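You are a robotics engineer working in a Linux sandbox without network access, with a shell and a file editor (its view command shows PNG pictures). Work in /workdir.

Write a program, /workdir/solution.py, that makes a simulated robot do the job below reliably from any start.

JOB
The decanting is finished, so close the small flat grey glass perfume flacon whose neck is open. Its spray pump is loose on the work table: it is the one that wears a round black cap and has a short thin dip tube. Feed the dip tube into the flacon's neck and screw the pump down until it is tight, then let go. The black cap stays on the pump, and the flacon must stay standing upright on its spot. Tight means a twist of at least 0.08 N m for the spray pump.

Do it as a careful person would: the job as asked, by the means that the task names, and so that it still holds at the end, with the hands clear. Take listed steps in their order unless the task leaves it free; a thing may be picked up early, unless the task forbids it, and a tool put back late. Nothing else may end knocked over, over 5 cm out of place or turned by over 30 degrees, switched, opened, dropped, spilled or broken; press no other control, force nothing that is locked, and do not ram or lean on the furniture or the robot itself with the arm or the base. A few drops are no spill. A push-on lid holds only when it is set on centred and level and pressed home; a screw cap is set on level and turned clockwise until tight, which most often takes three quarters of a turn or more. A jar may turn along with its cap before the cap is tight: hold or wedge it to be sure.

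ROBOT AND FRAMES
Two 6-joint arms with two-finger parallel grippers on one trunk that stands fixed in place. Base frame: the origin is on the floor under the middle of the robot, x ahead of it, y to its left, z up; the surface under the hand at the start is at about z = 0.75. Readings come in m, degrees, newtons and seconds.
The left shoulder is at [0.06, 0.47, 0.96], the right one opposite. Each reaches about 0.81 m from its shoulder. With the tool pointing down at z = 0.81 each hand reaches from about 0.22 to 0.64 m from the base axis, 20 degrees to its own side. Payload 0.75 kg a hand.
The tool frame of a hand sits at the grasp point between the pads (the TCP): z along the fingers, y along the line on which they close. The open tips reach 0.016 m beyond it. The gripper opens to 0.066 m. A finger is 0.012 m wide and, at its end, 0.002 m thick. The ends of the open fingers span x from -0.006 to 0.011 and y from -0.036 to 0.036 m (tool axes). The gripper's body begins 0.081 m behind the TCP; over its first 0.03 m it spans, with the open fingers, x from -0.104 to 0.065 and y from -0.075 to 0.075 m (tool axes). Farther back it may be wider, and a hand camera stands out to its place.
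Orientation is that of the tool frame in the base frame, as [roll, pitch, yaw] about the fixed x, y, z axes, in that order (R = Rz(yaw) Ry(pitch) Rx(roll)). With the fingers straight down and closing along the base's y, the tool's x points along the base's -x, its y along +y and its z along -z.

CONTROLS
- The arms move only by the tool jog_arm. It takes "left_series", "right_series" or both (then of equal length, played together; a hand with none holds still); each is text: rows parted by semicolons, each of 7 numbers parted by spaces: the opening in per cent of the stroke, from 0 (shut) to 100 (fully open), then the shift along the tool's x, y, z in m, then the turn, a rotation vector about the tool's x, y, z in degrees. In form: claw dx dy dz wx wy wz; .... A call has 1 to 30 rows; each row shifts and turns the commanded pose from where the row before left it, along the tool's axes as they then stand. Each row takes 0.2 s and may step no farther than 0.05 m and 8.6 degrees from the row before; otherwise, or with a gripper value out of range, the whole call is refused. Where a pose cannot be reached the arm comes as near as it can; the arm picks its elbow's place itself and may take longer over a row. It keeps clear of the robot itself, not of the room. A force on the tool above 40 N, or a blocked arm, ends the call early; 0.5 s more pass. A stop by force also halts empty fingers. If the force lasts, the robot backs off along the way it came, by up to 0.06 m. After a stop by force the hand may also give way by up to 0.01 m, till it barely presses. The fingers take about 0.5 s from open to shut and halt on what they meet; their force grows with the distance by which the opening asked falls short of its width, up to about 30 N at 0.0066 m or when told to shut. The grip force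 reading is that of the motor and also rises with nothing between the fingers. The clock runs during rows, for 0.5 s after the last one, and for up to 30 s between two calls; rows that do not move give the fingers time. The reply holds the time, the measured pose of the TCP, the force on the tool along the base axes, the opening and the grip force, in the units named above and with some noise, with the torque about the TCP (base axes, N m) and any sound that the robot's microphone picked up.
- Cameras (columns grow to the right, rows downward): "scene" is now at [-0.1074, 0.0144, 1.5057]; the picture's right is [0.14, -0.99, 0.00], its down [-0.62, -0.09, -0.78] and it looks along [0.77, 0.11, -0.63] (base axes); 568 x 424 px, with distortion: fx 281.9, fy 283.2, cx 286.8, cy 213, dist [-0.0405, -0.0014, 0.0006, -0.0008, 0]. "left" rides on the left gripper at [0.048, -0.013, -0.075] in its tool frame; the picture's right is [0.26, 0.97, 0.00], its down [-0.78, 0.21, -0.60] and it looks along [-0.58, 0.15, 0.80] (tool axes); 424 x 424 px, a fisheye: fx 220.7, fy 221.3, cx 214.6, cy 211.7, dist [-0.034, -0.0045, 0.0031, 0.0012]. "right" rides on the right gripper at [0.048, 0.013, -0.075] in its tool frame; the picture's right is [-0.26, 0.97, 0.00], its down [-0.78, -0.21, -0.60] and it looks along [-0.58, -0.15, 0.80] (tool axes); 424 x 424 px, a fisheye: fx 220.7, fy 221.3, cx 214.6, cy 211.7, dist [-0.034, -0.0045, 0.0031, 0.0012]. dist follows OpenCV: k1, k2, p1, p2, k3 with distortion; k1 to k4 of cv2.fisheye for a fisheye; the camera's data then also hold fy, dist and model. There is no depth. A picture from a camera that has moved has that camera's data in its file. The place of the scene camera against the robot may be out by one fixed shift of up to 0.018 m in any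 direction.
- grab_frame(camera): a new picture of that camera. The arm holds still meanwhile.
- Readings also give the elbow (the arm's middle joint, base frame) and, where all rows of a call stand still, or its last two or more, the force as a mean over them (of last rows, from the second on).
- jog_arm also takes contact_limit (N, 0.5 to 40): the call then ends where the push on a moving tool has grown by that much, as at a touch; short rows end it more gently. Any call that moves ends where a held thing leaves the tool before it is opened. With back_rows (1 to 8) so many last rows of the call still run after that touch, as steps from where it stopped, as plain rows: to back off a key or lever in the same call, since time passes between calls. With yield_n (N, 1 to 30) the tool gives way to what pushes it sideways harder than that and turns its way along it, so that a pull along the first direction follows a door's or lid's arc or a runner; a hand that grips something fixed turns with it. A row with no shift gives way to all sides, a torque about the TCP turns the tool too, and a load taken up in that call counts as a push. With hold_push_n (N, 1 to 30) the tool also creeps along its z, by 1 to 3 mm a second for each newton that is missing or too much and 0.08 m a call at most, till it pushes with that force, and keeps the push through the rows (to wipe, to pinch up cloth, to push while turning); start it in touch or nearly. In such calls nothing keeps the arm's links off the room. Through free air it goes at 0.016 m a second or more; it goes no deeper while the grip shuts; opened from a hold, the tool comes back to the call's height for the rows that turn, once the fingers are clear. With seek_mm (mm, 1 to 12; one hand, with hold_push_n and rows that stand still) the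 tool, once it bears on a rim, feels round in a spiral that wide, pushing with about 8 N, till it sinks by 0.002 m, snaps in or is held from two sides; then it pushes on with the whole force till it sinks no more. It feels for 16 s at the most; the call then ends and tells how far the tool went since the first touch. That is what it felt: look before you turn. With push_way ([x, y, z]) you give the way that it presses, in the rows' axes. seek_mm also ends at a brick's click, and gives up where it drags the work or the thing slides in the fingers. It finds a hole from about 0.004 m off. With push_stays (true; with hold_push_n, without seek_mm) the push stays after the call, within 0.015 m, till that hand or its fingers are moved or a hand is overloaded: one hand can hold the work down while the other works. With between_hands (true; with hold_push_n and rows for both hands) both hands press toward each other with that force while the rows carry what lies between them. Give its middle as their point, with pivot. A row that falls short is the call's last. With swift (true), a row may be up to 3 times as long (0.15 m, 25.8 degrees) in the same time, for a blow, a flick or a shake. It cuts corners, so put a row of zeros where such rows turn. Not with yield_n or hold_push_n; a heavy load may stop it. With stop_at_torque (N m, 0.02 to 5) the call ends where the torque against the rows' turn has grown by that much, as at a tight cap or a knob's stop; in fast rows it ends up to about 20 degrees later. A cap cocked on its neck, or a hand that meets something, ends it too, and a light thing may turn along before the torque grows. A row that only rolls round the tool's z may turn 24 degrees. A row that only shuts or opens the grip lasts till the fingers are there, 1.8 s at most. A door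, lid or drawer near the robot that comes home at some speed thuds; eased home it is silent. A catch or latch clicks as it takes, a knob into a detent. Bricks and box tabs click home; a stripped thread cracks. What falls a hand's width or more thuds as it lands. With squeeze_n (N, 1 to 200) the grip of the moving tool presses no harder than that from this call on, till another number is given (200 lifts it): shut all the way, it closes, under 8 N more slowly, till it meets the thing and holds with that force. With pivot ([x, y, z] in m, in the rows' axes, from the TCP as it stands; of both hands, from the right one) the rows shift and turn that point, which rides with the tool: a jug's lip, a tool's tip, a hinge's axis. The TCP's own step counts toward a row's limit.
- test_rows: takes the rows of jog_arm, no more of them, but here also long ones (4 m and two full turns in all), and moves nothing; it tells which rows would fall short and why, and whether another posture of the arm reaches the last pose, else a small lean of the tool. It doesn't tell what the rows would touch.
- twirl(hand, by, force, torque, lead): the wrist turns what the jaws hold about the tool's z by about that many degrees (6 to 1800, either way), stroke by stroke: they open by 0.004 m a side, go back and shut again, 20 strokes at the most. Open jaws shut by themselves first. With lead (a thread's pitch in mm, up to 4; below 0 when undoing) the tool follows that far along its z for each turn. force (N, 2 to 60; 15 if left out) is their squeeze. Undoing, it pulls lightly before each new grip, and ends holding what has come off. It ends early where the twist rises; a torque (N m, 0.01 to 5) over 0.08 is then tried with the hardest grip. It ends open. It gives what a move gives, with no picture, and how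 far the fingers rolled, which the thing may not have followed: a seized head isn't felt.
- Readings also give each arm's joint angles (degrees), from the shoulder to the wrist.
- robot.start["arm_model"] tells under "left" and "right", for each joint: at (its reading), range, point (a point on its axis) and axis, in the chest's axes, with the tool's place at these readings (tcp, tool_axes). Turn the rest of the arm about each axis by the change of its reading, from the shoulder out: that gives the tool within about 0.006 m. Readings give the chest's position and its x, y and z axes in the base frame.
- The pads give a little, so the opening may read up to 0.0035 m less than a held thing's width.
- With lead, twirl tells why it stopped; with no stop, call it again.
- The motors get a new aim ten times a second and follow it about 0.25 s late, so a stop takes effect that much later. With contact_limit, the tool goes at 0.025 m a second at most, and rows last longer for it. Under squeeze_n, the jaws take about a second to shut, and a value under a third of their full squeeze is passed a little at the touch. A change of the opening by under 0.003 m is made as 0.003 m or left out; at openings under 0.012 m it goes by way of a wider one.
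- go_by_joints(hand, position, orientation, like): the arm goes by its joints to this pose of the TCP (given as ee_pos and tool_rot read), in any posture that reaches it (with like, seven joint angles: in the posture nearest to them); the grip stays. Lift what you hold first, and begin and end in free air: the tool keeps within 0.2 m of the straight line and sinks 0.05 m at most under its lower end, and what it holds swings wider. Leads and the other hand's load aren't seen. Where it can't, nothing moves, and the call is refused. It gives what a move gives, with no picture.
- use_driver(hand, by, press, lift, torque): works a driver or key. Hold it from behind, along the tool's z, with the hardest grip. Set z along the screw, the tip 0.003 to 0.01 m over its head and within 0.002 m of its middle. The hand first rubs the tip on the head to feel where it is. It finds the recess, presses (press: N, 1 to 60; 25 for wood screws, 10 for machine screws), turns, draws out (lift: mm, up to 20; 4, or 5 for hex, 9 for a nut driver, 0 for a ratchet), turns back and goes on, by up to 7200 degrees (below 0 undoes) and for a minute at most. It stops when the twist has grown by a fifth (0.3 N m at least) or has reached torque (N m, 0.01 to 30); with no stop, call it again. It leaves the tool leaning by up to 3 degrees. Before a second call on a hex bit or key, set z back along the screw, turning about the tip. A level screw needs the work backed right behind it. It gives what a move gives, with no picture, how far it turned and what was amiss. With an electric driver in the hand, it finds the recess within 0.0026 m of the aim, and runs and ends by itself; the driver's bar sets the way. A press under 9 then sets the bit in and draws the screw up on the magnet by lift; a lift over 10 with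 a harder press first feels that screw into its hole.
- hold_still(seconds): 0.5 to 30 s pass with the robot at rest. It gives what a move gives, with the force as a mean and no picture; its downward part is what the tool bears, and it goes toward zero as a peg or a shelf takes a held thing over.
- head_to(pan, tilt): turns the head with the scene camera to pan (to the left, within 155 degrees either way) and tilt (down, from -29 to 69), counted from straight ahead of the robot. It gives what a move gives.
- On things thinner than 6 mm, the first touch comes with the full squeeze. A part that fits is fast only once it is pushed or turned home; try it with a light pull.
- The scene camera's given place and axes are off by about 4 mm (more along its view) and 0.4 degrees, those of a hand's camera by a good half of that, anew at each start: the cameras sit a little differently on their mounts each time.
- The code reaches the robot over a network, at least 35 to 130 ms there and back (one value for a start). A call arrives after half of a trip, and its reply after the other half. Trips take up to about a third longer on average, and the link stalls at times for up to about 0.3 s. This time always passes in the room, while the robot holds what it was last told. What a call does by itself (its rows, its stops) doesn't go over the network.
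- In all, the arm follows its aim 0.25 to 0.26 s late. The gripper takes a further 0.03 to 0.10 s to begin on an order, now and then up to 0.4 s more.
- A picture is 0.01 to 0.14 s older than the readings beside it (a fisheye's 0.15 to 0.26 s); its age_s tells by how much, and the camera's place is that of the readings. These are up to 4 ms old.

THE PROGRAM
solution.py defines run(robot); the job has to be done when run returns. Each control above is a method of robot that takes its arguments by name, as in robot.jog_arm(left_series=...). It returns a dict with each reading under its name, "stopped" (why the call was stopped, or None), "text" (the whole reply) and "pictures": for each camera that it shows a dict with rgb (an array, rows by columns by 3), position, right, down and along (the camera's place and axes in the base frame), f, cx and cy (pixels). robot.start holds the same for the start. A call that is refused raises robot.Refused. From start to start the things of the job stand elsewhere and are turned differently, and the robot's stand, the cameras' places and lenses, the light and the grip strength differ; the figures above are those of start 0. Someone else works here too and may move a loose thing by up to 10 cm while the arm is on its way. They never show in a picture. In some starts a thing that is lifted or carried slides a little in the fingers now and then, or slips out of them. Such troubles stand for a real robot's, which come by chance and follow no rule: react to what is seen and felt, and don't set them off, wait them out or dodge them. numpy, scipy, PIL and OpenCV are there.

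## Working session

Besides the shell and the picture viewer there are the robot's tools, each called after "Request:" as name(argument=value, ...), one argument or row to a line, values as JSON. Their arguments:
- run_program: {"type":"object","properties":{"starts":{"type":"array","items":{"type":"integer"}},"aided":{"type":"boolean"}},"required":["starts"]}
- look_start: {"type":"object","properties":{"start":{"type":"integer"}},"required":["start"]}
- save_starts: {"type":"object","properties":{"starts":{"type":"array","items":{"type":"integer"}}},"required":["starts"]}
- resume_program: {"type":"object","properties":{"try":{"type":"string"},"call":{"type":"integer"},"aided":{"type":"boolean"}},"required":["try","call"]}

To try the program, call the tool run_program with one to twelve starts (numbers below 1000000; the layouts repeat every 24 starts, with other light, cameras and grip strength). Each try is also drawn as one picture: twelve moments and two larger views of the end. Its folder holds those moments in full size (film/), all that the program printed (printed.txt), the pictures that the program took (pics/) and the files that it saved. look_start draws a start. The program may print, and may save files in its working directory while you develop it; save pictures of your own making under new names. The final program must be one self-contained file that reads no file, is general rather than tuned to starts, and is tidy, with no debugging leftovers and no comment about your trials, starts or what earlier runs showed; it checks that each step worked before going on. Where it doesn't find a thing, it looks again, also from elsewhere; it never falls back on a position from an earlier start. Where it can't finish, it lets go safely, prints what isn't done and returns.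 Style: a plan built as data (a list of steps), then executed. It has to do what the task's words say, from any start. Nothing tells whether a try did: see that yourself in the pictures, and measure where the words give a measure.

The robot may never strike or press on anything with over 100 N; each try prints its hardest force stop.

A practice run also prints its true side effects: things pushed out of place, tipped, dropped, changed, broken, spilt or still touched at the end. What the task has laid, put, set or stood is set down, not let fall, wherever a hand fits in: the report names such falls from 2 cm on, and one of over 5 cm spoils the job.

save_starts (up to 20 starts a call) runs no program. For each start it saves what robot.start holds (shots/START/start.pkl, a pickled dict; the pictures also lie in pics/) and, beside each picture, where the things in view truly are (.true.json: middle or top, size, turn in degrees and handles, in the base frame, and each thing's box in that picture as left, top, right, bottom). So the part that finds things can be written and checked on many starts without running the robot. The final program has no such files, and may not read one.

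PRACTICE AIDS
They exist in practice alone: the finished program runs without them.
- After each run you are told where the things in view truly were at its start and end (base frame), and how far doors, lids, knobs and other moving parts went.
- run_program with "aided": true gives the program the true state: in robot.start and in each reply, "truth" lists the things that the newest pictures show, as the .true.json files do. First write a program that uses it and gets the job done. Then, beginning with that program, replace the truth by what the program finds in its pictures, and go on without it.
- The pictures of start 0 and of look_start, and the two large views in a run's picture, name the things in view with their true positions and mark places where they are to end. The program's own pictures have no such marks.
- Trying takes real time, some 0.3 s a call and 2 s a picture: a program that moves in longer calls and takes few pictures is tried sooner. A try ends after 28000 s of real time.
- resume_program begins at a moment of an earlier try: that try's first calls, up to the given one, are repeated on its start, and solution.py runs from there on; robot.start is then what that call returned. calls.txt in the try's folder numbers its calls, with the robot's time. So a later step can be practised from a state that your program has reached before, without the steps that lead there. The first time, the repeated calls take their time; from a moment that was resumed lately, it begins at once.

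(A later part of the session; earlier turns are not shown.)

Request:
run_program(
  starts=[42,44,29,48,49,50,51,52,53,54,55,71],
  aided=true,
)

```text
start 42: the program ran to its end; ended at 382 s after 282 calls; force stops 0; side effects: none; picture: runs/054_start42/film.png
truly, at the start (base frame, m): small perfume flacon middle [0.407, 0.001, 0.776], turned 63.0 degrees; round flacon cap middle [0.474, 0.02, 0.76], turned -114.0 degrees; toner cap middle [0.601, -0.264, 0.918], turned 178.0 degrees; test tube middle [0.596, 0.067, 0.832], turned 90.0 degrees; test tube middle [0.598, 0.092, 0.832], turned 90.0 degrees; test tube middle [0.6, 0.117, 0.832], turned 90.0 degrees; flacon cap middle [0.583, -0.071, 0.764], turned 84.0 degrees; test tube middle [0.602, 0.142, 0.832], turned 90.0 degrees; test tube middle [0.603, 0.167, 0.832], turned 90.0 degrees; flacon cap middle [0.579, -0.179, 0.764], turned 93.0 degrees; dropper cap middle [0.646, -0.001, 0.806], turned 125.0 degrees; toner bottle middle [0.601, -0.264, 0.835], turned 178.0 degrees; test tube rack middle [0.613, 0.104, 0.786], turned 86.0 degrees; sample cap middle [0.633, -0.239, 0.815], turned 90.0 degrees
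truly, at the end (base frame, m): small perfume flacon middle [0.413, 0.007, 0.776], turned -45.0 degrees; large storage basket middle [0.476, 0.482, 0.83], turned 89.0 degrees; lettered box lid middle [0.472, -0.504, 0.778], turned 91.0 degrees; toner cap middle [0.601, -0.264, 0.918], turned 178.0 degrees; flat gift box middle [0.472, -0.504, 0.77], turned 91.0 degrees; toner bottle middle [0.601, -0.264, 0.835], turned 178.0 degrees; slim glass vial middle [0.631, 0.364, 0.819], turned 88.0 degrees; slim glass vial middle [0.63, 0.346, 0.819], turned 88.0 degrees; slim glass vial middle [0.633, 0.383, 0.819], turned 88.0 degrees; test tube middle [0.603, 0.167, 0.832], turned 90.0 degrees; flacon cap middle [0.579, -0.179, 0.764], turned 93.0 degrees; test tube middle [0.602, 0.142, 0.832], turned 90.0 degrees; round flacon cap middle [0.413, 0.007, 0.809], turned -42.0 degrees; white-capped sample tube middle [0.633, -0.239, 0.781], turned 90.0 degrees; yellow-capped sample tube middle [0.642, -0.261, 0.781], turned 90.0 degrees; test tube middle [0.6, 0.117, 0.832], turned 90.0 degrees
done: the pump is tight on the flacon

start 44: the program ran to its end; ended at 850 s after 537 calls; force stops 0; side effects: none; picture: runs/054_start44/film.png
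truly, at the start (base frame, m): small perfume flacon middle [0.494, -0.136, 0.776], turned -18.0 degrees; toner cap middle [0.601, -0.314, 0.918], turned 178.0 degrees; toner bottle middle [0.601, -0.314, 0.835], turned 178.0 degrees; round flacon cap middle [0.474, -0.03, 0.76], turned -114.0 degrees; flacon cap middle [0.579, -0.229, 0.764], turned 93.0 degrees; sample cap middle [0.633, -0.289, 0.815], turned 90.0 degrees; flacon cap middle [0.583, -0.121, 0.764], turned 84.0 degrees; test tube middle [0.598, 0.042, 0.832], turned 90.0 degrees; test tube middle [0.596, 0.017, 0.832], turned 90.0 degrees; test tube middle [0.6, 0.067, 0.832], turned 90.0 degrees; test tube middle [0.602, 0.092, 0.832], turned 90.0 degrees; test tube middle [0.603, 0.117, 0.832], turned 90.0 degrees; wide sample cap middle [0.658, -0.31, 0.813], turned 90.0 degrees; green perfume flacon middle [0.631, -0.226, 0.764], turned 93.0 degrees; dropper cap middle [0.647, -0.05, 0.806], turned 125.0 degrees; black perfume flacon middle [0.636, -0.127, 0.764], turned 84.0 degrees
truly, at the end (base frame, m): small perfume flacon middle [0.49, -0.135, 0.776], turned -69.0 degrees; large storage basket middle [0.476, 0.432, 0.83], turned 89.0 degrees; toner cap middle [0.601, -0.314, 0.918], turned 178.0 degrees; lettered box lid middle [0.472, -0.554, 0.778], turned 91.0 degrees; flat gift box middle [0.472, -0.554, 0.77], turned 91.0 degrees; round flacon cap middle [0.49, -0.135, 0.809], turned -100.0 degrees; toner bottle middle [0.601, -0.314, 0.835], turned 178.0 degrees; slim glass vial middle [0.631, 0.315, 0.819], turned 88.0 degrees; slim glass vial middle [0.63, 0.296, 0.819], turned 88.0 degrees; sample cap middle [0.633, -0.289, 0.815], turned 90.0 degrees; flacon cap middle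 [0.579, -0.229, 0.764], turned 93.0 degrees; sample cap middle [0.642, -0.311, 0.814], turned 90.0 degrees; wide sample cap middle [0.658, -0.31, 0.813], turned 90.0 degrees; white-capped sample tube middle [0.633, -0.289, 0.781], turned 90.0 degrees; yellow-capped sample tube middle [0.642, -0.311, 0.781], turned 90.0 degrees
truly, parts that move: silver button slides from 0 (shut) to 3 (open) mm: -0 at the start, -0 to -0 on the way, -0 at the end
done: the pump is tight on the flacon

start 29: the program ran to its end; ended at 463 s after 334 calls; force stops 0; side effects: none; picture: runs/054_start29/film.png
truly, at the start (base frame, m): small perfume flacon middle [0.419, -0.123, 0.776], turned -173.0 degrees; toner cap middle [0.651, -0.314, 0.918], turned 178.0 degrees; toner bottle middle [0.651, -0.314, 0.835], turned 178.0 degrees; sample cap middle [0.683, -0.289, 0.815], turned 90.0 degrees; flacon cap middle [0.629, -0.229, 0.764], turned 93.0 degrees; lettered box lid middle [0.522, -0.554, 0.778], turned 91.0 degrees; white-capped sample tube middle [0.683, -0.289, 0.781], turned 90.0 degrees; flat gift box middle [0.522, -0.554, 0.77], turned 91.0 degrees; green perfume flacon middle [0.681, -0.226, 0.764], turned 93.0 degrees; flacon cap middle [0.633, -0.121, 0.764], turned 84.0 degrees; round flacon cap middle [0.524, -0.03, 0.76], turned -114.0 degrees; black perfume flacon middle [0.686, -0.127, 0.764], turned 84.0 degrees; dropper cap middle [0.696, -0.051, 0.806], turned 125.0 degrees; test tube middle [0.65, 0.067, 0.832], turned 90.0 degrees; test tube middle [0.648, 0.042, 0.832], turned 90.0 degrees; test tube middle [0.652, 0.092, 0.832], turned 90.0 degrees
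truly, at the end (base frame, m): small perfume flacon middle [0.425, -0.125, 0.776], turned 136.0 degrees; large storage basket middle [0.526, 0.432, 0.83], turned 89.0 degrees; round flacon cap middle [0.425, -0.125, 0.809], turned -47.0 degrees; sample cap middle [0.54, 0.5, 0.818], turned 90.0 degrees; sample cap middle [0.565, 0.475, 0.818], turned 90.0 degrees; toner cap middle [0.651, -0.314, 0.918], turned 178.0 degrees; lettered box lid middle [0.522, -0.554, 0.778], turned 91.0 degrees; flat gift box middle [0.522, -0.554, 0.77], turned 91.0 degrees; toner bottle middle [0.651, -0.314, 0.835], turned 178.0 degrees
truly, parts that move: silver button slides from 0 (shut) to 3 (open) mm: -0 at the start, -0 to -0 on the way, -0 at the end
done: the pump is tight on the flacon

start 48: the program ran to its end; ended at 385 s after 294 calls; force stops 0; side effects: none; picture: runs/054_start48/film.png
truly, at the start (base frame, m): small perfume flacon middle [0.462, -0.038, 0.776], turned -108.0 degrees; toner cap middle [0.651, -0.314, 0.918], turned 178.0 degrees; toner bottle middle [0.651, -0.314, 0.835], turned 178.0 degrees; flacon cap middle [0.629, -0.229, 0.764], turned 93.0 degrees; spray pump middle [0.501, -0.019, 0.76], turned -114.0 degrees; round flacon cap middle [0.524, -0.03, 0.76], turned -114.0 degrees; sample cap middle [0.683, -0.289, 0.815], turned 90.0 degrees; flacon cap middle [0.633, -0.121, 0.764], turned 84.0 degrees; white-capped sample tube middle [0.683, -0.289, 0.781], turned 90.0 degrees; green perfume flacon middle [0.681, -0.226, 0.764], turned 93.0 degrees; test tube middle [0.646, 0.017, 0.832], turned 90.0 degrees; dropper cap middle [0.697, -0.05, 0.806], turned 125.0 degrees; black perfume flacon middle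 [0.686, -0.127, 0.764], turned 84.0 degrees; test tube middle [0.648, 0.042, 0.832], turned 90.0 degrees; dropper bottle middle [0.697, -0.05, 0.785], turned 125.0 degrees; dropper cap middle [0.716, -0.015, 0.804], turned 120.0 degrees
truly, at the end (base frame, m): small perfume flacon middle [0.462, -0.041, 0.776], turned -145.0 degrees; large storage basket middle [0.526, 0.432, 0.83], turned 89.0 degrees; sample cap middle [0.54, 0.5, 0.818], turned 90.0 degrees; sample cap middle [0.565, 0.475, 0.818], turned 90.0 degrees; toner cap middle [0.651, -0.314, 0.918], turned 178.0 degrees; lettered box lid middle [0.522, -0.554, 0.778], turned 91.0 degrees; flat gift box middle [0.522, -0.554, 0.77], turned 91.0 degrees; toner bottle middle [0.651, -0.314, 0.835], turned 178.0 degrees; round flacon cap middle [0.462, -0.041, 0.809], turned 9.0 degrees
done: the pump is tight on the flacon

start 49: the program ran to its end; ended at 343 s after 250 calls; force stops 0; side effects: none; picture: runs/054_start49/film.png
truly, at the start (base frame, m): small perfume flacon middle [0.37, -0.11, 0.776], turned -68.0 degrees; toner cap middle [0.601, -0.264, 0.918], turned 178.0 degrees; toner bottle middle [0.601, -0.264, 0.835], turned 178.0 degrees; spray pump middle [0.451, 0.03, 0.76], turned -114.0 degrees; round flacon cap middle [0.474, 0.02, 0.76], turned -114.0 degrees; sample cap middle [0.642, -0.261, 0.814], turned 90.0 degrees; sample cap middle [0.633, -0.239, 0.815], turned 90.0 degrees; test tube middle [0.596, 0.067, 0.832], turned 90.0 degrees; test tube middle [0.598, 0.092, 0.832], turned 90.0 degrees; lettered box lid middle [0.472, -0.504, 0.778], turned 91.0 degrees; test tube middle [0.6, 0.117, 0.832], turned 90.0 degrees; wide sample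 cap middle [0.658, -0.26, 0.813], turned 90.0 degrees; test tube middle [0.602, 0.142, 0.832], turned 90.0 degrees; test tube middle [0.603, 0.167, 0.832], turned 90.0 degrees; yellow-capped sample tube middle [0.642, -0.261, 0.781], turned 90.0 degrees; white-capped sample tube middle [0.633, -0.239, 0.781], turned 90.0 degrees
truly, at the end (base frame, m): small perfume flacon middle [0.371, -0.111, 0.776], turned -106.0 degrees; large storage basket middle [0.476, 0.482, 0.83], turned 89.0 degrees; lettered box lid middle [0.472, -0.504, 0.778], turned 91.0 degrees; round flacon cap middle [0.371, -0.111, 0.809], turned -42.0 degrees; toner cap middle [0.601, -0.264, 0.918], turned 178.0 degrees; flat gift box middle [0.472, -0.504, 0.77], turned 91.0 degrees; toner bottle middle [0.601, -0.264, 0.835], turned 178.0 degrees; slim glass vial middle [0.631, 0.364, 0.819], turned 88.0 degrees; slim glass vial middle [0.63, 0.346, 0.819], turned 88.0 degrees; test tube middle [0.603, 0.167, 0.832], turned 90.0 degrees; test tube middle [0.602, 0.142, 0.832], turned 90.0 degrees; flacon cap middle [0.579, -0.179, 0.764], turned 93.0 degrees; square sample cap middle [0.632, 0.165, 0.838], turned 98.0 degrees
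truly, parts that move: silver button slides from 0 (shut) to 3 (open) mm: -0 at the start, -0 to -0 on the way, -0 at the end
done: the pump is tight on the flacon

start 50: the program ran to its end; ended at 402 s after 289 calls; force stops 0; side effects: none; picture: runs/054_start50/film.png
truly, at the start (base frame, m): small perfume flacon middle [0.291, -0.074, 0.776], turned -40.0 degrees; toner cap middle [0.601, -0.264, 0.918], turned 178.0 degrees; toner bottle middle [0.601, -0.264, 0.835], turned 178.0 degrees; flacon cap middle [0.579, -0.179, 0.764], turned 93.0 degrees; sample cap middle [0.633, -0.239, 0.815], turned 90.0 degrees; white-capped sample tube middle [0.633, -0.239, 0.781], turned 90.0 degrees; spray pump middle [0.451, 0.031, 0.76], turned -114.0 degrees; flacon cap middle [0.583, -0.071, 0.764], turned 84.0 degrees; round flacon cap middle [0.474, 0.02, 0.76], turned -114.0 degrees; green perfume flacon middle [0.631, -0.176, 0.764], turned 93.0 degrees; test tube middle [0.598, 0.092, 0.832], turned 90.0 degrees; test tube middle [0.6, 0.117, 0.832], turned 90.0 degrees; test tube middle [0.596, 0.067, 0.832], turned 90.0 degrees; test tube middle [0.602, 0.142, 0.832], turned 90.0 degrees; test tube middle [0.603, 0.167, 0.832], turned 90.0 degrees; black perfume flacon middle [0.636, -0.077, 0.764], turned 84.0 degrees
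truly, at the end (base frame, m): small perfume flacon middle [0.294, -0.082, 0.776], turned -88.0 degrees; large storage basket middle [0.476, 0.482, 0.83], turned 89.0 degrees; lettered box lid middle [0.472, -0.504, 0.778], turned 91.0 degrees; toner cap middle [0.601, -0.264, 0.918], turned 178.0 degrees; flat gift box middle [0.472, -0.504, 0.77], turned 91.0 degrees; round flacon cap middle [0.294, -0.082, 0.809], turned -51.0 degrees; toner bottle middle [0.601, -0.264, 0.835], turned 178.0 degrees; slim glass vial middle [0.63, 0.346, 0.819], turned 88.0 degrees; slim glass vial middle [0.631, 0.365, 0.819], turned 88.0 degrees; sample cap middle [0.633, -0.239, 0.815], turned 90.0 degrees; sample cap middle [0.642, -0.261, 0.814], turned 90.0 degrees; test tube middle [0.603, 0.167, 0.832], turned 90.0 degrees; flacon cap middle [0.579, -0.179, 0.764], turned 93.0 degrees; test tube middle [0.602, 0.142, 0.832], turned 90.0 degrees; wide sample cap middle [0.658, -0.26, 0.813], turned 90.0 degrees; white-capped sample tube middle [0.633, -0.239, 0.781], turned 90.0 degrees
done: the pump is tight on the flacon

start 51: the program ran to its end; ended at 678 s after 484 calls; force stops 0; side effects: flacon grey overcap came off; picture: runs/054_start51/film.png
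truly, at the start (base frame, m): small perfume flacon middle [0.439, 0.066, 0.776], turned -93.0 degrees; toner cap middle [0.601, -0.214, 0.918], turned 178.0 degrees; round flacon cap middle [0.481, 0.058, 0.76], turned -164.0 degrees; flacon cap middle [0.583, -0.021, 0.764], turned 84.0 degrees; flacon cap middle [0.579, -0.129, 0.764], turned 93.0 degrees; toner bottle middle [0.601, -0.214, 0.835], turned 178.0 degrees; test tube middle [0.596, 0.117, 0.832], turned 90.0 degrees; test tube middle [0.603, 0.217, 0.832], turned 90.0 degrees; sample cap middle [0.633, -0.189, 0.815], turned 90.0 degrees; test tube middle [0.602, 0.192, 0.832], turned 90.0 degrees; test tube middle [0.6, 0.167, 0.832], turned 90.0 degrees; dropper cap middle [0.646, 0.05, 0.806], turned 125.0 degrees; test tube middle [0.598, 0.142, 0.832], turned 90.0 degrees; green perfume flacon middle [0.631, -0.126, 0.764], turned 93.0 degrees; black perfume flacon middle [0.636, -0.027, 0.764], turned 84.0 degrees; white-capped sample tube middle [0.633, -0.189, 0.781], turned 90.0 degrees
truly, at the end (base frame, m): small perfume flacon middle [0.445, 0.068, 0.776], turned -178.0 degrees; lettered box lid middle [0.472, -0.454, 0.778], turned 91.0 degrees; large storage basket middle [0.476, 0.532, 0.83], turned 89.0 degrees; flat gift box middle [0.472, -0.454, 0.77], turned 91.0 degrees; toner cap middle [0.601, -0.214, 0.918], turned 178.0 degrees; round flacon cap middle [0.447, 0.067, 0.819], turned 162.0 degrees; test tube middle [0.603, 0.217, 0.832], turned 90.0 degrees; spray pump middle [0.445, 0.068, 0.784], turned -17.0 degrees; test tube middle [0.602, 0.192, 0.832], turned 90.0 degrees; slim glass vial middle [0.63, 0.396, 0.819], turned 88.0 degrees; toner bottle middle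 [0.601, -0.214, 0.835], turned 178.0 degrees; slim glass vial middle [0.631, 0.415, 0.819], turned 88.0 degrees; slim glass vial middle [0.633, 0.433, 0.819], turned 88.0 degrees; test tube middle [0.6, 0.167, 0.832], turned 90.0 degrees; slim glass vial middle [0.635, 0.452, 0.819], turned 88.0 degrees; slim glass vial middle [0.637, 0.471, 0.819], turned 88.0 degrees
done: the pump is tight on the flacon

start 52: the program ran to its end; ended at 314 s after 233 calls; force stops 0; side effects: none; picture: runs/054_start52/film.png
truly, at the start (base frame, m): small perfume flacon middle [0.444, 0.059, 0.776], turned 131.0 degrees; test tube middle [0.652, 0.192, 0.832], turned 90.0 degrees; test tube middle [0.653, 0.217, 0.832], turned 90.0 degrees; round flacon cap middle [0.524, 0.07, 0.76], turned -114.0 degrees; test tube middle [0.65, 0.167, 0.832], turned 90.0 degrees; test tube middle [0.648, 0.142, 0.832], turned 90.0 degrees; test tube middle [0.646, 0.117, 0.832], turned 90.0 degrees; test tube rack middle [0.663, 0.154, 0.786], turned 86.0 degrees; toner cap middle [0.651, -0.214, 0.918], turned 178.0 degrees; large storage basket middle [0.526, 0.532, 0.83], turned 89.0 degrees; white wiping cloth middle [0.525, 0.47, 0.754], its own corners [[0.588, 0.414, 0.754], [0.57, 0.542, 0.754], [0.461, 0.527, 0.754], [0.479, 0.398, 0.755]], 100% lying open; flacon cap middle [0.633, -0.021, 0.764], turned 84.0 degrees; slim glass vial middle [0.68, 0.396, 0.819], turned 88.0 degrees; dropper cap middle [0.696, 0.05, 0.806], turned 125.0 degrees; flacon cap middle [0.629, -0.129, 0.764], turned 93.0 degrees
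truly, at the end (base frame, m): small perfume flacon middle [0.446, 0.056, 0.776], turned 45.0 degrees; lettered box lid middle [0.522, -0.454, 0.778], turned 91.0 degrees; large storage basket middle [0.526, 0.532, 0.83], turned 89.0 degrees; flat gift box middle [0.522, -0.454, 0.77], turned 91.0 degrees; white wiping cloth middle [0.525, 0.47, 0.754], its own corners [[0.588, 0.414, 0.754], [0.57, 0.542, 0.754], [0.461, 0.527, 0.754], [0.479, 0.398, 0.755]], 100% lying open; round flacon cap middle [0.446, 0.056, 0.809], turned -39.0 degrees; toner cap middle [0.651, -0.214, 0.918], turned 178.0 degrees; test tube middle [0.653, 0.217, 0.832], turned 90.0 degrees; test tube middle [0.652, 0.192, 0.832], turned 90.0 degrees
done: the pump is tight on the flacon

start 53: the program ran to its end; ended at 492 s after 357 calls; force stops 0; side effects: none; picture: runs/054_start53/film.png
truly, at the start (base frame, m): small perfume flacon middle [0.419, -0.123, 0.776], turned -173.0 degrees; toner cap middle [0.651, -0.314, 0.918], turned 178.0 degrees; round flacon cap middle [0.524, -0.03, 0.76], turned -114.0 degrees; flacon cap middle [0.629, -0.229, 0.764], turned 93.0 degrees; toner bottle middle [0.651, -0.314, 0.835], turned 178.0 degrees; flacon cap middle [0.633, -0.121, 0.764], turned 84.0 degrees; test tube middle [0.648, 0.042, 0.832], turned 90.0 degrees; test tube middle [0.65, 0.067, 0.832], turned 90.0 degrees; test tube middle [0.646, 0.017, 0.832], turned 90.0 degrees; test tube middle [0.652, 0.092, 0.832], turned 90.0 degrees; test tube middle [0.653, 0.117, 0.832], turned 90.0 degrees; sample cap middle [0.683, -0.289, 0.815], turned 90.0 degrees; white-capped sample tube middle [0.683, -0.289, 0.781], turned 90.0 degrees; green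 perfume flacon middle [0.681, -0.226, 0.764], turned 93.0 degrees; dropper cap middle [0.696, -0.051, 0.806], turned 125.0 degrees; black perfume flacon middle [0.686, -0.127, 0.764], turned 84.0 degrees
truly, at the end (base frame, m): small perfume flacon middle [0.423, -0.126, 0.776], turned 111.0 degrees; large storage basket middle [0.526, 0.432, 0.83], turned 89.0 degrees; round flacon cap middle [0.423, -0.126, 0.809], turned -63.0 degrees; sample cap middle [0.565, 0.475, 0.818], turned 90.0 degrees; toner cap middle [0.651, -0.314, 0.918], turned 178.0 degrees; lettered box lid middle [0.522, -0.554, 0.778], turned 91.0 degrees; flat gift box middle [0.522, -0.554, 0.77], turned 91.0 degrees; toner bottle middle [0.651, -0.314, 0.835], turned 178.0 degrees
truly, parts that move: silver button slides from 0 (shut) to 3 (open) mm: -0 at the start, -0 to -0 on the way, -0 at the end
done: the pump is tight on the flacon

start 54: the program ran to its end; ended at 361 s after 278 calls; force stops 0; side effects: none; picture: runs/054_start54/film.png
truly, at the start (base frame, m): small perfume flacon middle [0.457, 0.043, 0.776], turned -78.0 degrees; test tube middle [0.602, 0.192, 0.832], turned 90.0 degrees; test tube middle [0.6, 0.167, 0.832], turned 90.0 degrees; test tube middle [0.603, 0.217, 0.832], turned 90.0 degrees; round flacon cap middle [0.495, 0.095, 0.76], turned 66.0 degrees; test tube middle [0.598, 0.142, 0.832], turned 90.0 degrees; test tube middle [0.596, 0.117, 0.832], turned 90.0 degrees; toner cap middle [0.601, -0.214, 0.918], turned 178.0 degrees; test tube rack middle [0.613, 0.154, 0.786], turned 86.0 degrees; toner bottle middle [0.601, -0.214, 0.835], turned 178.0 degrees; flacon cap middle [0.579, -0.129, 0.764],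 turned 93.0 degrees; flacon cap middle [0.583, -0.021, 0.764], turned 84.0 degrees; dropper cap middle [0.646, 0.049, 0.806], turned 125.0 degrees; sample cap middle [0.633, -0.189, 0.815], turned 90.0 degrees; dropper cap middle [0.666, 0.084, 0.804], turned 120.0 degrees; slim glass vial middle [0.63, 0.396, 0.819], turned 88.0 degrees
truly, at the end (base frame, m): small perfume flacon middle [0.455, 0.044, 0.776], turned 177.0 degrees; lettered box lid middle [0.472, -0.454, 0.778], turned 91.0 degrees; large storage basket middle [0.476, 0.532, 0.83], turned 89.0 degrees; flat gift box middle [0.472, -0.454, 0.77], turned 91.0 degrees; toner cap middle [0.601, -0.214, 0.918], turned 178.0 degrees; sample cap middle [0.49, 0.6, 0.818], turned 90.0 degrees; test tube middle [0.603, 0.217, 0.832], turned 90.0 degrees; slim glass vial middle [0.63, 0.396, 0.819], turned 88.0 degrees; toner bottle middle [0.601, -0.214, 0.835], turned 178.0 degrees; test tube middle [0.602, 0.192, 0.832], turned 90.0 degrees; slim glass vial middle [0.631, 0.414, 0.819], turned 88.0 degrees; slim glass vial middle [0.633, 0.433, 0.819], turned 88.0 degrees; test tube middle [0.6, 0.167, 0.832], turned 90.0 degrees; slim glass vial middle [0.635, 0.452, 0.819], turned 88.0 degrees; round flacon cap middle [0.455, 0.044, 0.809], turned 173.0 degrees; slim glass vial middle [0.637, 0.471, 0.819], turned 88.0 degrees
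done: the pump is tight on the flacon

start 55: the program ran to its end; ended at 410 s after 292 calls; force stops 0; side effects: none; picture: runs/054_start55/film.png
truly, at the start (base frame, m): small perfume flacon middle [0.559, -0.114, 0.776], turned -80.0 degrees; toner cap middle [0.651, -0.264, 0.918], turned 178.0 degrees; toner bottle middle [0.651, -0.264, 0.835], turned 178.0 degrees; flacon cap middle [0.629, -0.179, 0.764], turned 93.0 degrees; round flacon cap middle [0.524, 0.02, 0.76], turned -114.0 degrees; sample cap middle [0.683, -0.239, 0.815], turned 90.0 degrees; flacon cap middle [0.633, -0.071, 0.764], turned 84.0 degrees; white-capped sample tube middle [0.683, -0.239, 0.781], turned 90.0 degrees; green perfume flacon middle [0.681, -0.176, 0.764], turned 93.0 degrees; lettered box lid middle [0.522, -0.504, 0.778], turned 91.0 degrees; black perfume flacon middle [0.686, -0.077, 0.764], turned 84.0 degrees; flat gift box middle [0.522, -0.504, 0.77], turned 91.0 degrees; test tube middle [0.646, 0.067, 0.832], turned 90.0 degrees; dropper cap middle [0.696, -0.001, 0.806], turned 125.0 degrees; test tube middle [0.648, 0.092, 0.832], turned 90.0 degrees; dropper bottle middle [0.696, -0.001, 0.785], turned 125.0 degrees
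truly, at the end (base frame, m): small perfume flacon middle [0.558, -0.107, 0.776], turned -157.0 degrees; large storage basket middle [0.526, 0.482, 0.83], turned 89.0 degrees; lettered box lid middle [0.522, -0.504, 0.778], turned 91.0 degrees; flat gift box middle [0.522, -0.504, 0.77], turned 91.0 degrees; toner cap middle [0.651, -0.264, 0.918], turned 178.0 degrees; toner bottle middle [0.651, -0.264, 0.835], turned 178.0 degrees; round flacon cap middle [0.558, -0.107, 0.809], turned 10.0 degrees
truly, parts that move: silver button slides from 0 (shut) to 3 (open) mm: -0 at the start, -0 to -0 on the way, -0 at the end
done: the pump is tight on the flacon

start 71: the program ran to its end; ended at 421 s after 307 calls; force stops 0; side effects: none; picture: runs/054_start71/film.png
truly, at the start (base frame, m): small perfume flacon middle [0.512, 0.004, 0.776], turned -107.0 degrees; toner cap middle [0.601, -0.214, 0.918], turned 178.0 degrees; round flacon cap middle [0.474, 0.07, 0.76], turned -114.0 degrees; test tube middle [0.598, 0.142, 0.832], turned 90.0 degrees; test tube middle [0.596, 0.117, 0.832], turned 90.0 degrees; test tube middle [0.6, 0.167, 0.832], turned 90.0 degrees; test tube middle [0.602, 0.192, 0.832], turned 90.0 degrees; test tube middle [0.603, 0.217, 0.832], turned 90.0 degrees; toner bottle middle [0.601, -0.214, 0.835], turned 178.0 degrees; flacon cap middle [0.579, -0.129, 0.764], turned 93.0 degrees; square sample cap middle [0.632, 0.215, 0.838], turned 98.0 degrees; sample cap middle [0.633, -0.189, 0.815], turned 90.0 degrees; test tube rack middle [0.613, 0.154, 0.786], turned 86.0 degrees; flacon cap middle [0.583, -0.021, 0.764], turned 84.0 degrees; sample cap middle [0.642, -0.211, 0.814], turned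 90.0 degrees; dropper cap middle [0.646, 0.049, 0.806], turned 125.0 degrees
truly, at the end (base frame, m): small perfume flacon middle [0.514, 0.0, 0.776], turned 160.0 degrees; lettered box lid middle [0.472, -0.454, 0.778], turned 91.0 degrees; large storage basket middle [0.476, 0.532, 0.83], turned 89.0 degrees; flat gift box middle [0.472, -0.454, 0.77], turned 91.0 degrees; toner cap middle [0.601, -0.214, 0.918], turned 178.0 degrees; sample cap middle [0.49, 0.6, 0.818], turned 90.0 degrees; test tube middle [0.603, 0.217, 0.832], turned 90.0 degrees; toner bottle middle [0.601, -0.214, 0.835], turned 178.0 degrees; slim glass vial middle [0.63, 0.396, 0.819], turned 88.0 degrees; test tube middle [0.602, 0.192, 0.832], turned 90.0 degrees; slim glass vial middle [0.631, 0.414, 0.819], turned 88.0 degrees; slim glass vial middle [0.633, 0.433, 0.819], turned 88.0 degrees; test tube middle [0.6, 0.167, 0.832], turned 90.0 degrees; slim glass vial middle [0.635, 0.452, 0.819], turned 88.0 degrees; square sample cap middle [0.632, 0.215, 0.838], turned 98.0 degrees; slim glass vial middle [0.637, 0.471, 0.819], turned 88.0 degrees
done: the pump is tight on the flacon
```

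```bash
cd /workdir; export OMP_NUM_THREADS=1; python t_s.py 054 | cut -c1-120 | grep -vE "^ +cap" ; python t_s.py 054 | grep -A30 start51 | head -40
```

```text
054_start29 
   TEST lifted [-0.4 -0.2 9.7] LATCHED 0.819 0.786
   right lean 1 grip 20
054_start42 
   TEST lifted [-1.1 -1. 6.8] LATCHED 0.816 0.783
   right lean 12 grip 30
054_start44 
   TEST lifted [-1.6 -0.2 8.1] LATCHED 0.817 0.784
   right lean 5 grip 33
054_start48 
   TEST lifted [-1.9 -1. 5.1] LATCHED 0.814 0.781
   right lean 16 grip 26
054_start49 
   TEST lifted [-0.4 2.4 13.2] LATCHED 0.822 0.789
   right lean 4 grip 29
054_start50 
   TEST lifted [ 1.1 -2.3 11.3] LATCHED 0.82 0.788
   right lean 2 grip 20
054_start51 
   setback: the twist does not reach the flacon 
   TEST lifted [ 0.3 -1.5 11.7] OFF 0.822 0.776
   left lean 2 grip 21
054_start52 
   TEST lifted [0.3 0.2 9.1] LATCHED 0.818 0.785
   left lean 2 grip 33
054_start53 
   TEST lifted [ 0.7 2.1 13. ] LATCHED 0.822 0.789
   right lean 2 grip 28
054_start54 
   TEST lifted [-1.8 1.6 6.3] LATCHED 0.815 0.782
   left lean 13 grip 33
054_start55 
   TEST lifted [ 2.3 -0.5 10.8] LATCHED 0.819 0.786
   right lean 22 grip 33
054_start71 
   TEST lifted [ 1.3 -1.7 12.8] LATCHED 0.822 0.789
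   left lean 33 grip 33
054_start51 
   setback: the twist does not reach the flacon 
   TEST lifted [ 0.3 -1.5 11.7] OFF 0.822 0.776
   left lean 2 grip 21
   cap 154 fl  11 tot 143 z810 mv [ 3  1] T [-3 -9] Fz [ 12   1] dz -2
   cap 152 fl   6 tot 289 z809 mv [ 5  3] T [  2 -11] Fz [12 -3] dz -2
   cap 128 fl -15 tot 432 z810 mv [-4 -3] T [-3 -8] Fz [11 -2] dz 1
   cap 115 fl  34 tot 513 z810 mv [ 0 -1] T [-5 -7] Fz [ 11   0] dz 0
   cap  36 fl   1 tot 548 z810 mv [ 1  0] T [ 4 -2] Fz [ 15  12] dz -0
   cap  50 fl   1 tot 597 z810 mv [ 0  0] T [  2 -12] Fz [ 19  12] dz 0
   cap 157 fl  -1 tot 755 z810 mv [-2  2] T [ 2 -5] Fz [ 14   0] dz 0
   cap  52 fl  -1 tot 808 z810 mv [-1  1] T [-1 -2] Fz [ 10  11] dz -0
   cap 153 fl   0 tot 961 z810 mv [ 1 -1] T [ 2 -5] Fz [14 -1] dz -1
   cap  55 fl   0 tot 1016 z810 mv [ 0  0] T [ 4 -3] Fz [ 10   7] dz 0
   cap 154 fl   1 tot 1169 z810 mv [ 1  0] T [ 5 -2] Fz [14 -2] dz -0
   cap   3 fl   0 tot 1172 z810 mv [ 2 -2] T [ 4] Fz [ 15] dz 0
   cap 146 fl  -2 tot 1320 z810 mv [ 1 -2] T [-6 -7] Fz [ 13   2] dz -2
   cap 147 fl   0 tot 1467 z810 mv [ 0  2] T [-1 -3] Fz [ 16   4] dz -0
   cap 130 fl   1 tot 1596 z810 mv [ 0  0] T [-1 -3] Fz [ 13   6] dz -1
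   cap  61 fl  50 tot 1607 z810 mv [ 3 -1] T [  0 -16] Fz [ 19  13] dz 0
054_start52 
   TEST lifted [0.3 0.2 9.1] LATCHED 0.818 0.785
   left lean 2 grip 33
   cap 149 fl   2 tot 147 z810 mv [-4  1] T [ 2  6] Fz [ 11   6] dz -1
   cap 149 fl   4 tot 292 z809 mv [-4  1] T [ 4 -1] Fz [ 14   5] dz -0
   cap 149 fl   6 tot 435 z809 mv [ 7 -4] T [ 6 -1] Fz [ 12   6] dz 0
   cap 141 fl  27 tot 549 z809 mv [ 1  1] T [ 3 -3] Fz [ 8  5] dz 0
   cap  56 fl  45 tot 560 z809 mv [ 1 -2] T [ 0 -3] Fz [ 10   2] dz 1
054_start53 
   TEST lifted [ 0.7 2.1 13. ] LATCHED 0.822 0.789
   right lean 2 grip 28
```

```bash
cd /workdir; grep -n "sink the pump onto the neck" -A400 runs/054_start51/debug.txt | grep -v "^.*relax" | grep -vE "seek closed|^[0-9]+-      (flacon|pump)" | head -150 | cut -c1-190
```

```text
212:sink the pump onto the neck
213-== call 145 t 201.3
214-  [146 t=201] right C[438  68 837] y48 t2 F[439  66 776] y-93 t0 P[438  67 812] y48 t2
218-  [147 t=201] left C[438  68 837] y48 t2 F[439  66 776] y-93 t0 P[438  67 812] y48 t2
222-    sight_mouth way [ -0.7  -1.3 -33.3] tube [-0.014 -0.011 -1.   ] TRUE [  1.  -2. -35.] [ 0.   -0.04 -1.  ] t2 ERR [-1.7  0.7  1.7]
223-    lower False by 19.1 [440.6  62.1 826.8] [2. 2. 3.] call 162
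224-    lower True by 2.2 [441.1  62.7 824.6] [-3. -4.  9.] call 170
225-  [171 t=225] right C[437  67 816] y48 t2 F[438  66 776] y-92 t0
229-  [172 t=225] left C[437  67 816] y48 t2 F[438  66 776] y-92 t0
233-    sight_mouth way [  0.4  -0.8 -12. ] tube [-0.01  -0.019 -1.   ]
234-    move right to [441.1  62.7 828.6] miss [-0.8 -1.6 -3.5] F [17. 17. -9.] call 173
235-    lower True by 5.4 [442.   63.  819.7] [8. 8. 7.] call 187
236-    seat_collar over by -2.9
237-leave the pump on the neck
238-== call 187 t 240.5
240-    move right to [442.2  46.6 892.1] miss [ 1.6 -1.4 -0.5] F [16. 16. -7.] call 191
241-bring the fingers round the cap
242-== call 191 t 245.4
243-    plan_stroke ('left', 150, array([ 0.,  0., -1.]), array([-0.87, -0.5 , -0.  ]))
244-  [194 t=254] left C[438  67 811] y48 t0 F[438  67 776] y-91 t0
246-      closed 1.07 moved [-0.2 -0.4 -1.6] err [-6.1  2.8 -9.2] ax [0.06 0.05 1.  ] yaw 2
247-    capped True cap 0.53 body 0.54
248-    move left to [431.8  69.4 842.8] miss [ 0.3 -1.   1.3] F [-6.  8.  2.] call 195
249-  [196 t=257] left C[438  67 811] y48 t0 F[438  67 776] y-91 t0
251-      closed 1.20 moved [-0.  -0.1 -0.2] err [ -3.2   3.4 -12.3] ax [0.05 0.04 1.  ] yaw 4
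252-    capped True cap 0.60 body 0.60
253-    move left to [434.7  69.9 814.7] miss [ 0.5 -0.3  1.1] F [-17.  19.   1.] call 199
254-    move left to [434.7  69.9 812.7] miss [ 0.5 -0.6  0.2] F [ 19. -22.  -4.] call 200
255-  [201 t=262] left C[438  67 811] y48 t0 F[438  67 776] y-91 t0
257-      closed 1.09 moved [-0.  -0.1  0.4] err [ -0.7   3.4 -10.3] ax [0.04 0.07 1.  ] yaw 6
258-    capped True cap 0.65 body 0.44
259-    learn lean 1.5 tilt [0.3 1.4 0. ] drift [0. 0. 0.]
260-    move left to [438.6  70.2 814.7] miss [ 0.6  0.5 -0.1] F [-18.  19.   2.] call 203
261-  [204 t=266] left C[438  67 811] y48 t0 F[438  67 776] y-91 t0
263-      closed 1.11 moved [-0.  0. -0.] err [ 3.8  4.9 -9.2] ax [ 0.05 -0.    1.  ] yaw 0
264-    capped True cap 0.65 body 0.46
265-    learn lean 1.2 tilt [-0.5  1.6  0. ] drift [0. 0. 0.]
266-    move left to [443.3  72.4 815.8] miss [ 0.3 -0.8 -0.4] F [ 18. -18.  -6.] call 206
267-  [207 t=271] left C[438  67 811] y48 t0 F[438  67 776] y-91 t0
269-      closed 0.97 moved [ 0.  0. -0.] err [ 2.7  8.8 -8.4] ax [0.05 0.02 1.  ] yaw 2
270-    capped True cap 0.61 body 0.36
271-    learn lean -1.4 tilt [-0.3  1.7  0. ] drift [0. 0. 0.]
272-start the pump on its thread
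273-== call 208 t 272.9
274-    move left to [442.2  76.5 813.6] miss [0.4 0.2 0.2] F [ 20. -20.  -6.] call 210
276-    shut ('left', 0.0203, 20.8, array([0.4423, 0.0772, 0.8136]), array([ 2.9, -1.8, -0.2]))
277-    bear_along [442.3  77.2 813.6] [ 3. -2. -0.] -> [442.4  77.3 813.5] [-6.  5. 12.] strain [-0.1  1.7  1.9 -0.7 -1.1 -0. ] call 213
278-    bear_along [442.4  77.3 813.5] [-6.  5. 12.] -> [438.5  70.5 811.2] [ 17. -18.   1.] strain [-0.3 -0.3  2.   0.2 -0.1 -1.9] call 215
280-    move left to [438.5  70.5 817.4] miss [ 0.1  0.3 -2.9] F [-2.  2. -9.] call 218
281-    twist turned 0 push 9 (150, 0.6)
282-    move left to [437.5  70.1 814.7] miss [ 0.   0.7 -0.1] F [ 21. -22.  -5.] call 221
283-  [222 t=293] left C[441  68 810] y-106 t0 F[441  68 776] y-102 t0
285-      closed 1.06 moved [ 0.  -0.1 -0.3] err [-0.2  5.6 -3.6] ax [0.06 0.18 0.98] yaw 4
286-    capped True cap 0.48 body 0.58
287-    learn lean 0.6 tilt [-0.4  1.3  0. ] drift [1.2 1.4 0. ]
288-    move left to [443.1  71.2 815.8] miss [0.4 0.2 0.3] F [-4.  5.  3.] call 224
289-  [225 t=299] left C[441  68 810] y-106 t0 F[441  68 776] y-102 t0
291-      closed 1.12 moved [ 0.2 -0.  -0.5] err [ 3.4  4.7 -9.5] ax [0.04 0.01 1.  ] yaw 2
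292-    capped True cap 0.64 body 0.47
293-    learn lean 1.3 tilt [-0.4  1.3  0. ] drift [2.  1.7 0. ]
294-    move left to [442.1  76.6 816.6] miss [-1.   1.  -0.2] F [ 20. -21.  -6.] call 227
295-  [228 t=304] left C[441  68 810] y-106 t0 F[441  68 776] y-102 t0
297-      closed 0.97 moved [ 0.1  0.1 -0.2] err [ 2.7  9.2 -9.9] ax [0.05 0.01 1.  ] yaw 5
298-    capped True cap 0.59 body 0.38
299-    learn lean -1.7 tilt [-0.2  1.4  0. ] drift [3.  2.1 0. ]
300-screw the pump down
301-== call 229 t 305.6
302-    move left to [445.2  77.9 812. ] miss [ 0.3 -0.3  0.6] F [-20.  19.   2.] call 230
304-    shut ('left', 0.0202, 21.3, array([0.4468, 0.0766, 0.8156]), array([-10.4,   9.9,  -0.3]))
305-    bear_along [446.8  76.6 815.6] [-10.  10.  -0.] -> [447.7  76.5 815.4] [-6.  5. 12.] strain [-0.1  1.7  2.  -0.2 -0.3  0. ] call 233
306-    bear_along [447.7  76.5 815.4] [-6.  5. 12.] -> [443.3  72.5 813.4] [ 19. -21.  -3.] strain [-0.8 -1.2  3.2  0.4 -0.5 -2. ] call 235
308-    move left to [443.5  72.4 819.9] miss [ 0.4 -0.5 -1.7] F [-4.  4. -8.] call 238
309-    twist turned 0 push 9 (150, 0.6)
310-    move left to [445.2  77.9 814. ] miss [ 1.5 -0.4  1.4] F [ 22. -22.  -6.] call 239
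311-  [240 t=326] left C[446  71 809] y102 t0 F[446  71 776] y-108 t0
313-      closed 0.96 moved [ 0.1  0.2 -0.2] err [  3.2   8.8 -11. ] ax [0.02 0.01 1.  ] yaw 11
314-    capped True cap 0.61 body 0.35
315-    come_round 0.0
316-    move left to [450.4  80.4 810.9] miss [0.5 0.2 0.2] F [ 4. -2.  7.] call 245
318-    shut ('left', 0.0202, 21.2, array([0.451 , 0.0802, 0.8117]), array([-5.1,  5.1,  0.7]))
319-    move left to [442.8  75.5 811.7] miss [ 2.2  0.1 -0.2] F [ 21. -19.  -1.] call 248
320-    bear_along [445.   75.6 811.5] [ 21. -19.  -1.] -> [445.2  75.6 811.5] [-6.  5. 11.] strain [ 0.1  1.7  2.1 -1.1 -1.2  0. ] call 249
321-    bear_along [445.2  75.6 811.5] [-6.  5. 11.] -> [437.6  70.2 812. ] [ 18. -18.  -2.] strain [-0.2 -0.9  3.   1.4 -0.6 -2. ] call 251
323-    move left to [438.1  69.7 819.9] miss [ 2.2 -1.5  2.6] F [-6.  7. -7.] call 254
324-    twist turned 150 push 9 (150, 0.6)
325-    move left to [444.4  75.8 812.9] miss [ 1.4  0.9 -1.4] F [ 21. -21.  -2.] call 255
326-  [256 t=353] left C[441  68 810] y-26 t2 F[442  68 776] y-93 t2
328-      closed 1.06 moved [-0.3 -0.   0.8] err [ 2.1  8.7 -9.2] ax [0.03 0.01 1.  ] yaw 3
329-    capped True cap 0.63 body 0.43
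330-    come_round -7.3
331-    move left to [445.5  77.3 812.7] miss [ 0.3  0.3 -0.6] F [ 6. -6.  4.] call 259
333-    shut ('left', 0.0205, 21.2, array([0.4455, 0.0777, 0.8122]), array([-8.3,  8.9,  0.9]))
334-    bear_along [445.5  77.7 812.2] [-8.  9.  1.] -> [445.7  77.7 811.1] [-12.  13.  11.] strain [-0.1  1.6  2.2 -0.7 -1.3  0. ] call 262
335-    bear_along [445.7  77.7 811.1] [-12.  13.  11.] -> [441.2  69.4 811.6] [ 19. -19.  -0.] strain [ 0.7 -0.6  2.4  0.1  0.9 -2. ] call 263
337-    move left to [441.3  69.1 818. ] miss [ 0.8 -0.3 -1.6] F [ 3. -3. -8.] call 266
338-    twist turned 307 push 9 (np.float64(122.72150355635222), 0.6)
339-    move left to [445.5  77.3 814.7] miss [ 1.2 -1.3  1. ] F [ 21. -22.  -4.] call 267
340-  [268 t=374] left C[442  67 810] y-141 t0 F[442  67 776] y-127 t0
342-      closed 1.04 moved [ 0.1 -0.1  0. ] err [ 2.8  8.8 -9.8] ax [0.03 0.02 1.  ] yaw 3
343-    capped True cap 0.60 body 0.43
344-    come_round 34.3
345-    move left to [446.2  76.5 812.1] miss [ 1.7 -1.3  2. ] F [ 3. -3.  3.] call 273
347-    shut ('left', 0.0202, 21.2, array([0.448 , 0.0752, 0.8144]), array([-13. ,  13.2,  -0.9]))
348-    bear_along [448.   75.2 814.4] [-13.  13.  -1.] -> [448.2  75.3 813.7] [-3.  2. 15.] strain [-0.5  2.   2.   0.3 -0.4 -0.5] call 276
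349-    bear_along [448.2  75.3 813.7] [-3.  2. 15.] -> [449.   71.6 813.3] [-18.  18.  12.] strain [ 1.3  1.7  2.  -0.8 -1.9 -1.3] call 277
351-    move left to [449.7  70.8 821.1] miss [ 2.2 -1.1  1.2] F [-4.  6. -7.] call 280
352-    twist turned 396 push 12 (np.float64(34.30912743691806), 0.6)
353-    move left to [446.2  76.5 814.1] miss [ 2.1 -1.2  1.4] F [ 22. -23.  -4.] call 281
354-  [282 t=390] left C[443  66 810] y-177 t0 F[443  67 776] y-128 t0
356-      closed 1.02 moved [0.  0.1 0.3] err [ 2.6  8.  -9.3] ax [0.04 0.01 1.  ] yaw 3
357-    capped True cap 0.60 body 0.43
358-    come_round 0.7
359-tighten the pump
360-== call 282 t 390.5
361-    move left to [447.   75.6 812.7] miss [-0.9 -0.8 -1. ] F [ 1. -1.  4.] call 287
363-    shut ('left', 0.0205, 20.5, array([0.4458, 0.075 , 0.8119]), array([-9.2,  9.4,  0.2]))
364-    bear_along [445.8  75.  811.9] [-9.  9.  0.] -> [446.3  74.9 811.3] [ 11. -13.  19.] strain [-0.   2.   2.1 -0.8 -0.2 -0. ] call 290
365-    bear_along [446.3  74.9 811.3] [ 11. -13.  19.] -> [448.2  70.4 811.6] [-14.  16.  12.] strain [ 1.9  1.8  2.9  0.4 -2.  -3.2] call 291
367-    move left to [449.4  69.2 820.4] miss [ 1.7 -0.4 -0.7] F [ 0. -0. -7.] call 294
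368-    twist turned 429 push 12 (56, 3.0, 0)
369-    move left to [447.   75.6 814.7] miss [ 1.5 -0.8  0.2] F [ 22. -23.  -5.] call 295
370-  [296 t=406] left C[443  67 810] y133 t0 F[443  67 776] y-129 t0
372-      closed 1.05 moved [-0.4 -0.3  0.8] err [ 2.5  8.3 -9.3] ax [0.04 0.01 1.  ] yaw 4
373-    capped True cap 0.62 body 0.43
374-    come_round -0.2
375-    move left to [446.9  75.9 812.7] miss [-0.1  0.6 -0.1] F [ 22. -21.  -4.] call 297
377-    shut ('left', 0.0202, 21.0, array([0.4472, 0.076 , 0.8131]), array([-6.8,  7.2,  0.2]))
378-    bear_along [447.2  76.  813.1] [-7.  7.  0.] -> [447.5  76.5 812.2] [ 0. -1. 14.] strain [-0.2  1.9  2.1  0.2 -0.8  0. ] call 300
379-    bear_along [447.5  76.5 812.2] [ 0. -1. 14.] -> [438.   72.2 812.2] [ 20. -20.  -0.] strain [ 0.8 -0.5  2.   0.5  1.5 -1.7] call 302
381-    move left to [437.9  72.1 818.4] miss [-0.1  0.  -3.1] F [-2.  3. -9.] call 305
382-    twist turned 429 push 12 (150, 0.6)
383-    move left to [446.9  75.9 814.7] miss [ 1.6 -0.9  1.6] F [-13.  12.   0.] call 306
384-  [307 t=428] left C[441  69 810] y-24 t0 F[441  69 776] y-128 t0
386-      closed 1.03 moved [-0.1 -0.1  0.4] err [ 2.1  8.9 -9.4] ax [0.04 0.01 1.  ] yaw 5
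387-    capped True cap 0.61 body 0.42
388-    come_round -2.3
389-    move left to [444.5  78.5 812.6] miss [-0.   0.6 -0.4] F [ 21. -22.  -5.] call 310
391-    shut ('left', 0.0203, 20.9, array([0.445 , 0.0787, 0.8139]), array([-13.2,  11.9,  -0.3]))
392-    bear_along [445.   78.7 813.9] [-13.  12.  -0.] -> [445.1  79.2 812.1] [-6.  5. 10.] strain [-0.1  1.7  1.9 -0.2 -0.5 -0. ] call 313
393-    bear_along [445.1  79.2 812.1] [-6.  5. 10.] -> [446.1  73.  812. ] [-8. 10. 11.] strain [ 1.2  1.5  1.9 -0.2 -2.6 -2.6] call 314
395-    move left to [446.2  72.7 818.4] miss [ 2.2  0.  -1.7] F [ 7. -6. -8.] call 317
396-    twist turned 429 push 12 (56, 3.0, 2)
397-    move left to [444.5  78.5 814.6] miss [ 1.5 -1.2  1.5] F [ 21. -22.  -5.] call 318
398-  [319 t=442] left C[440  70 810] y-76 t0 F[440  70 776] y-127 t0
400-      closed 1.05 moved [ 0.1  0.  -0.1] err [ 2.5  9.  -9.2] ax [0.04 0.02 1.  ] yaw 4
401-    capped True cap 0.62 body 0.43
402-    come_round 0.7
403-    move left to [443.9  79.7 812.8] miss [ 2.2 -1.3  2. ] F [ 18. -19.  -5.] call 324
405-    shut ('left', 0.0203, 21.1, array([0.4462, 0.0783, 0.8156]), array([-10.7,  11.1,   0.2]))
406-    bear_along [446.2  78.3 815.6] [-11.  11.   0.] -> [446.2  78.6 814.2] [-1.  0. 14.] strain [-0.5  1.9  2.   0.3 -0.4 -0. ] call 327
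```

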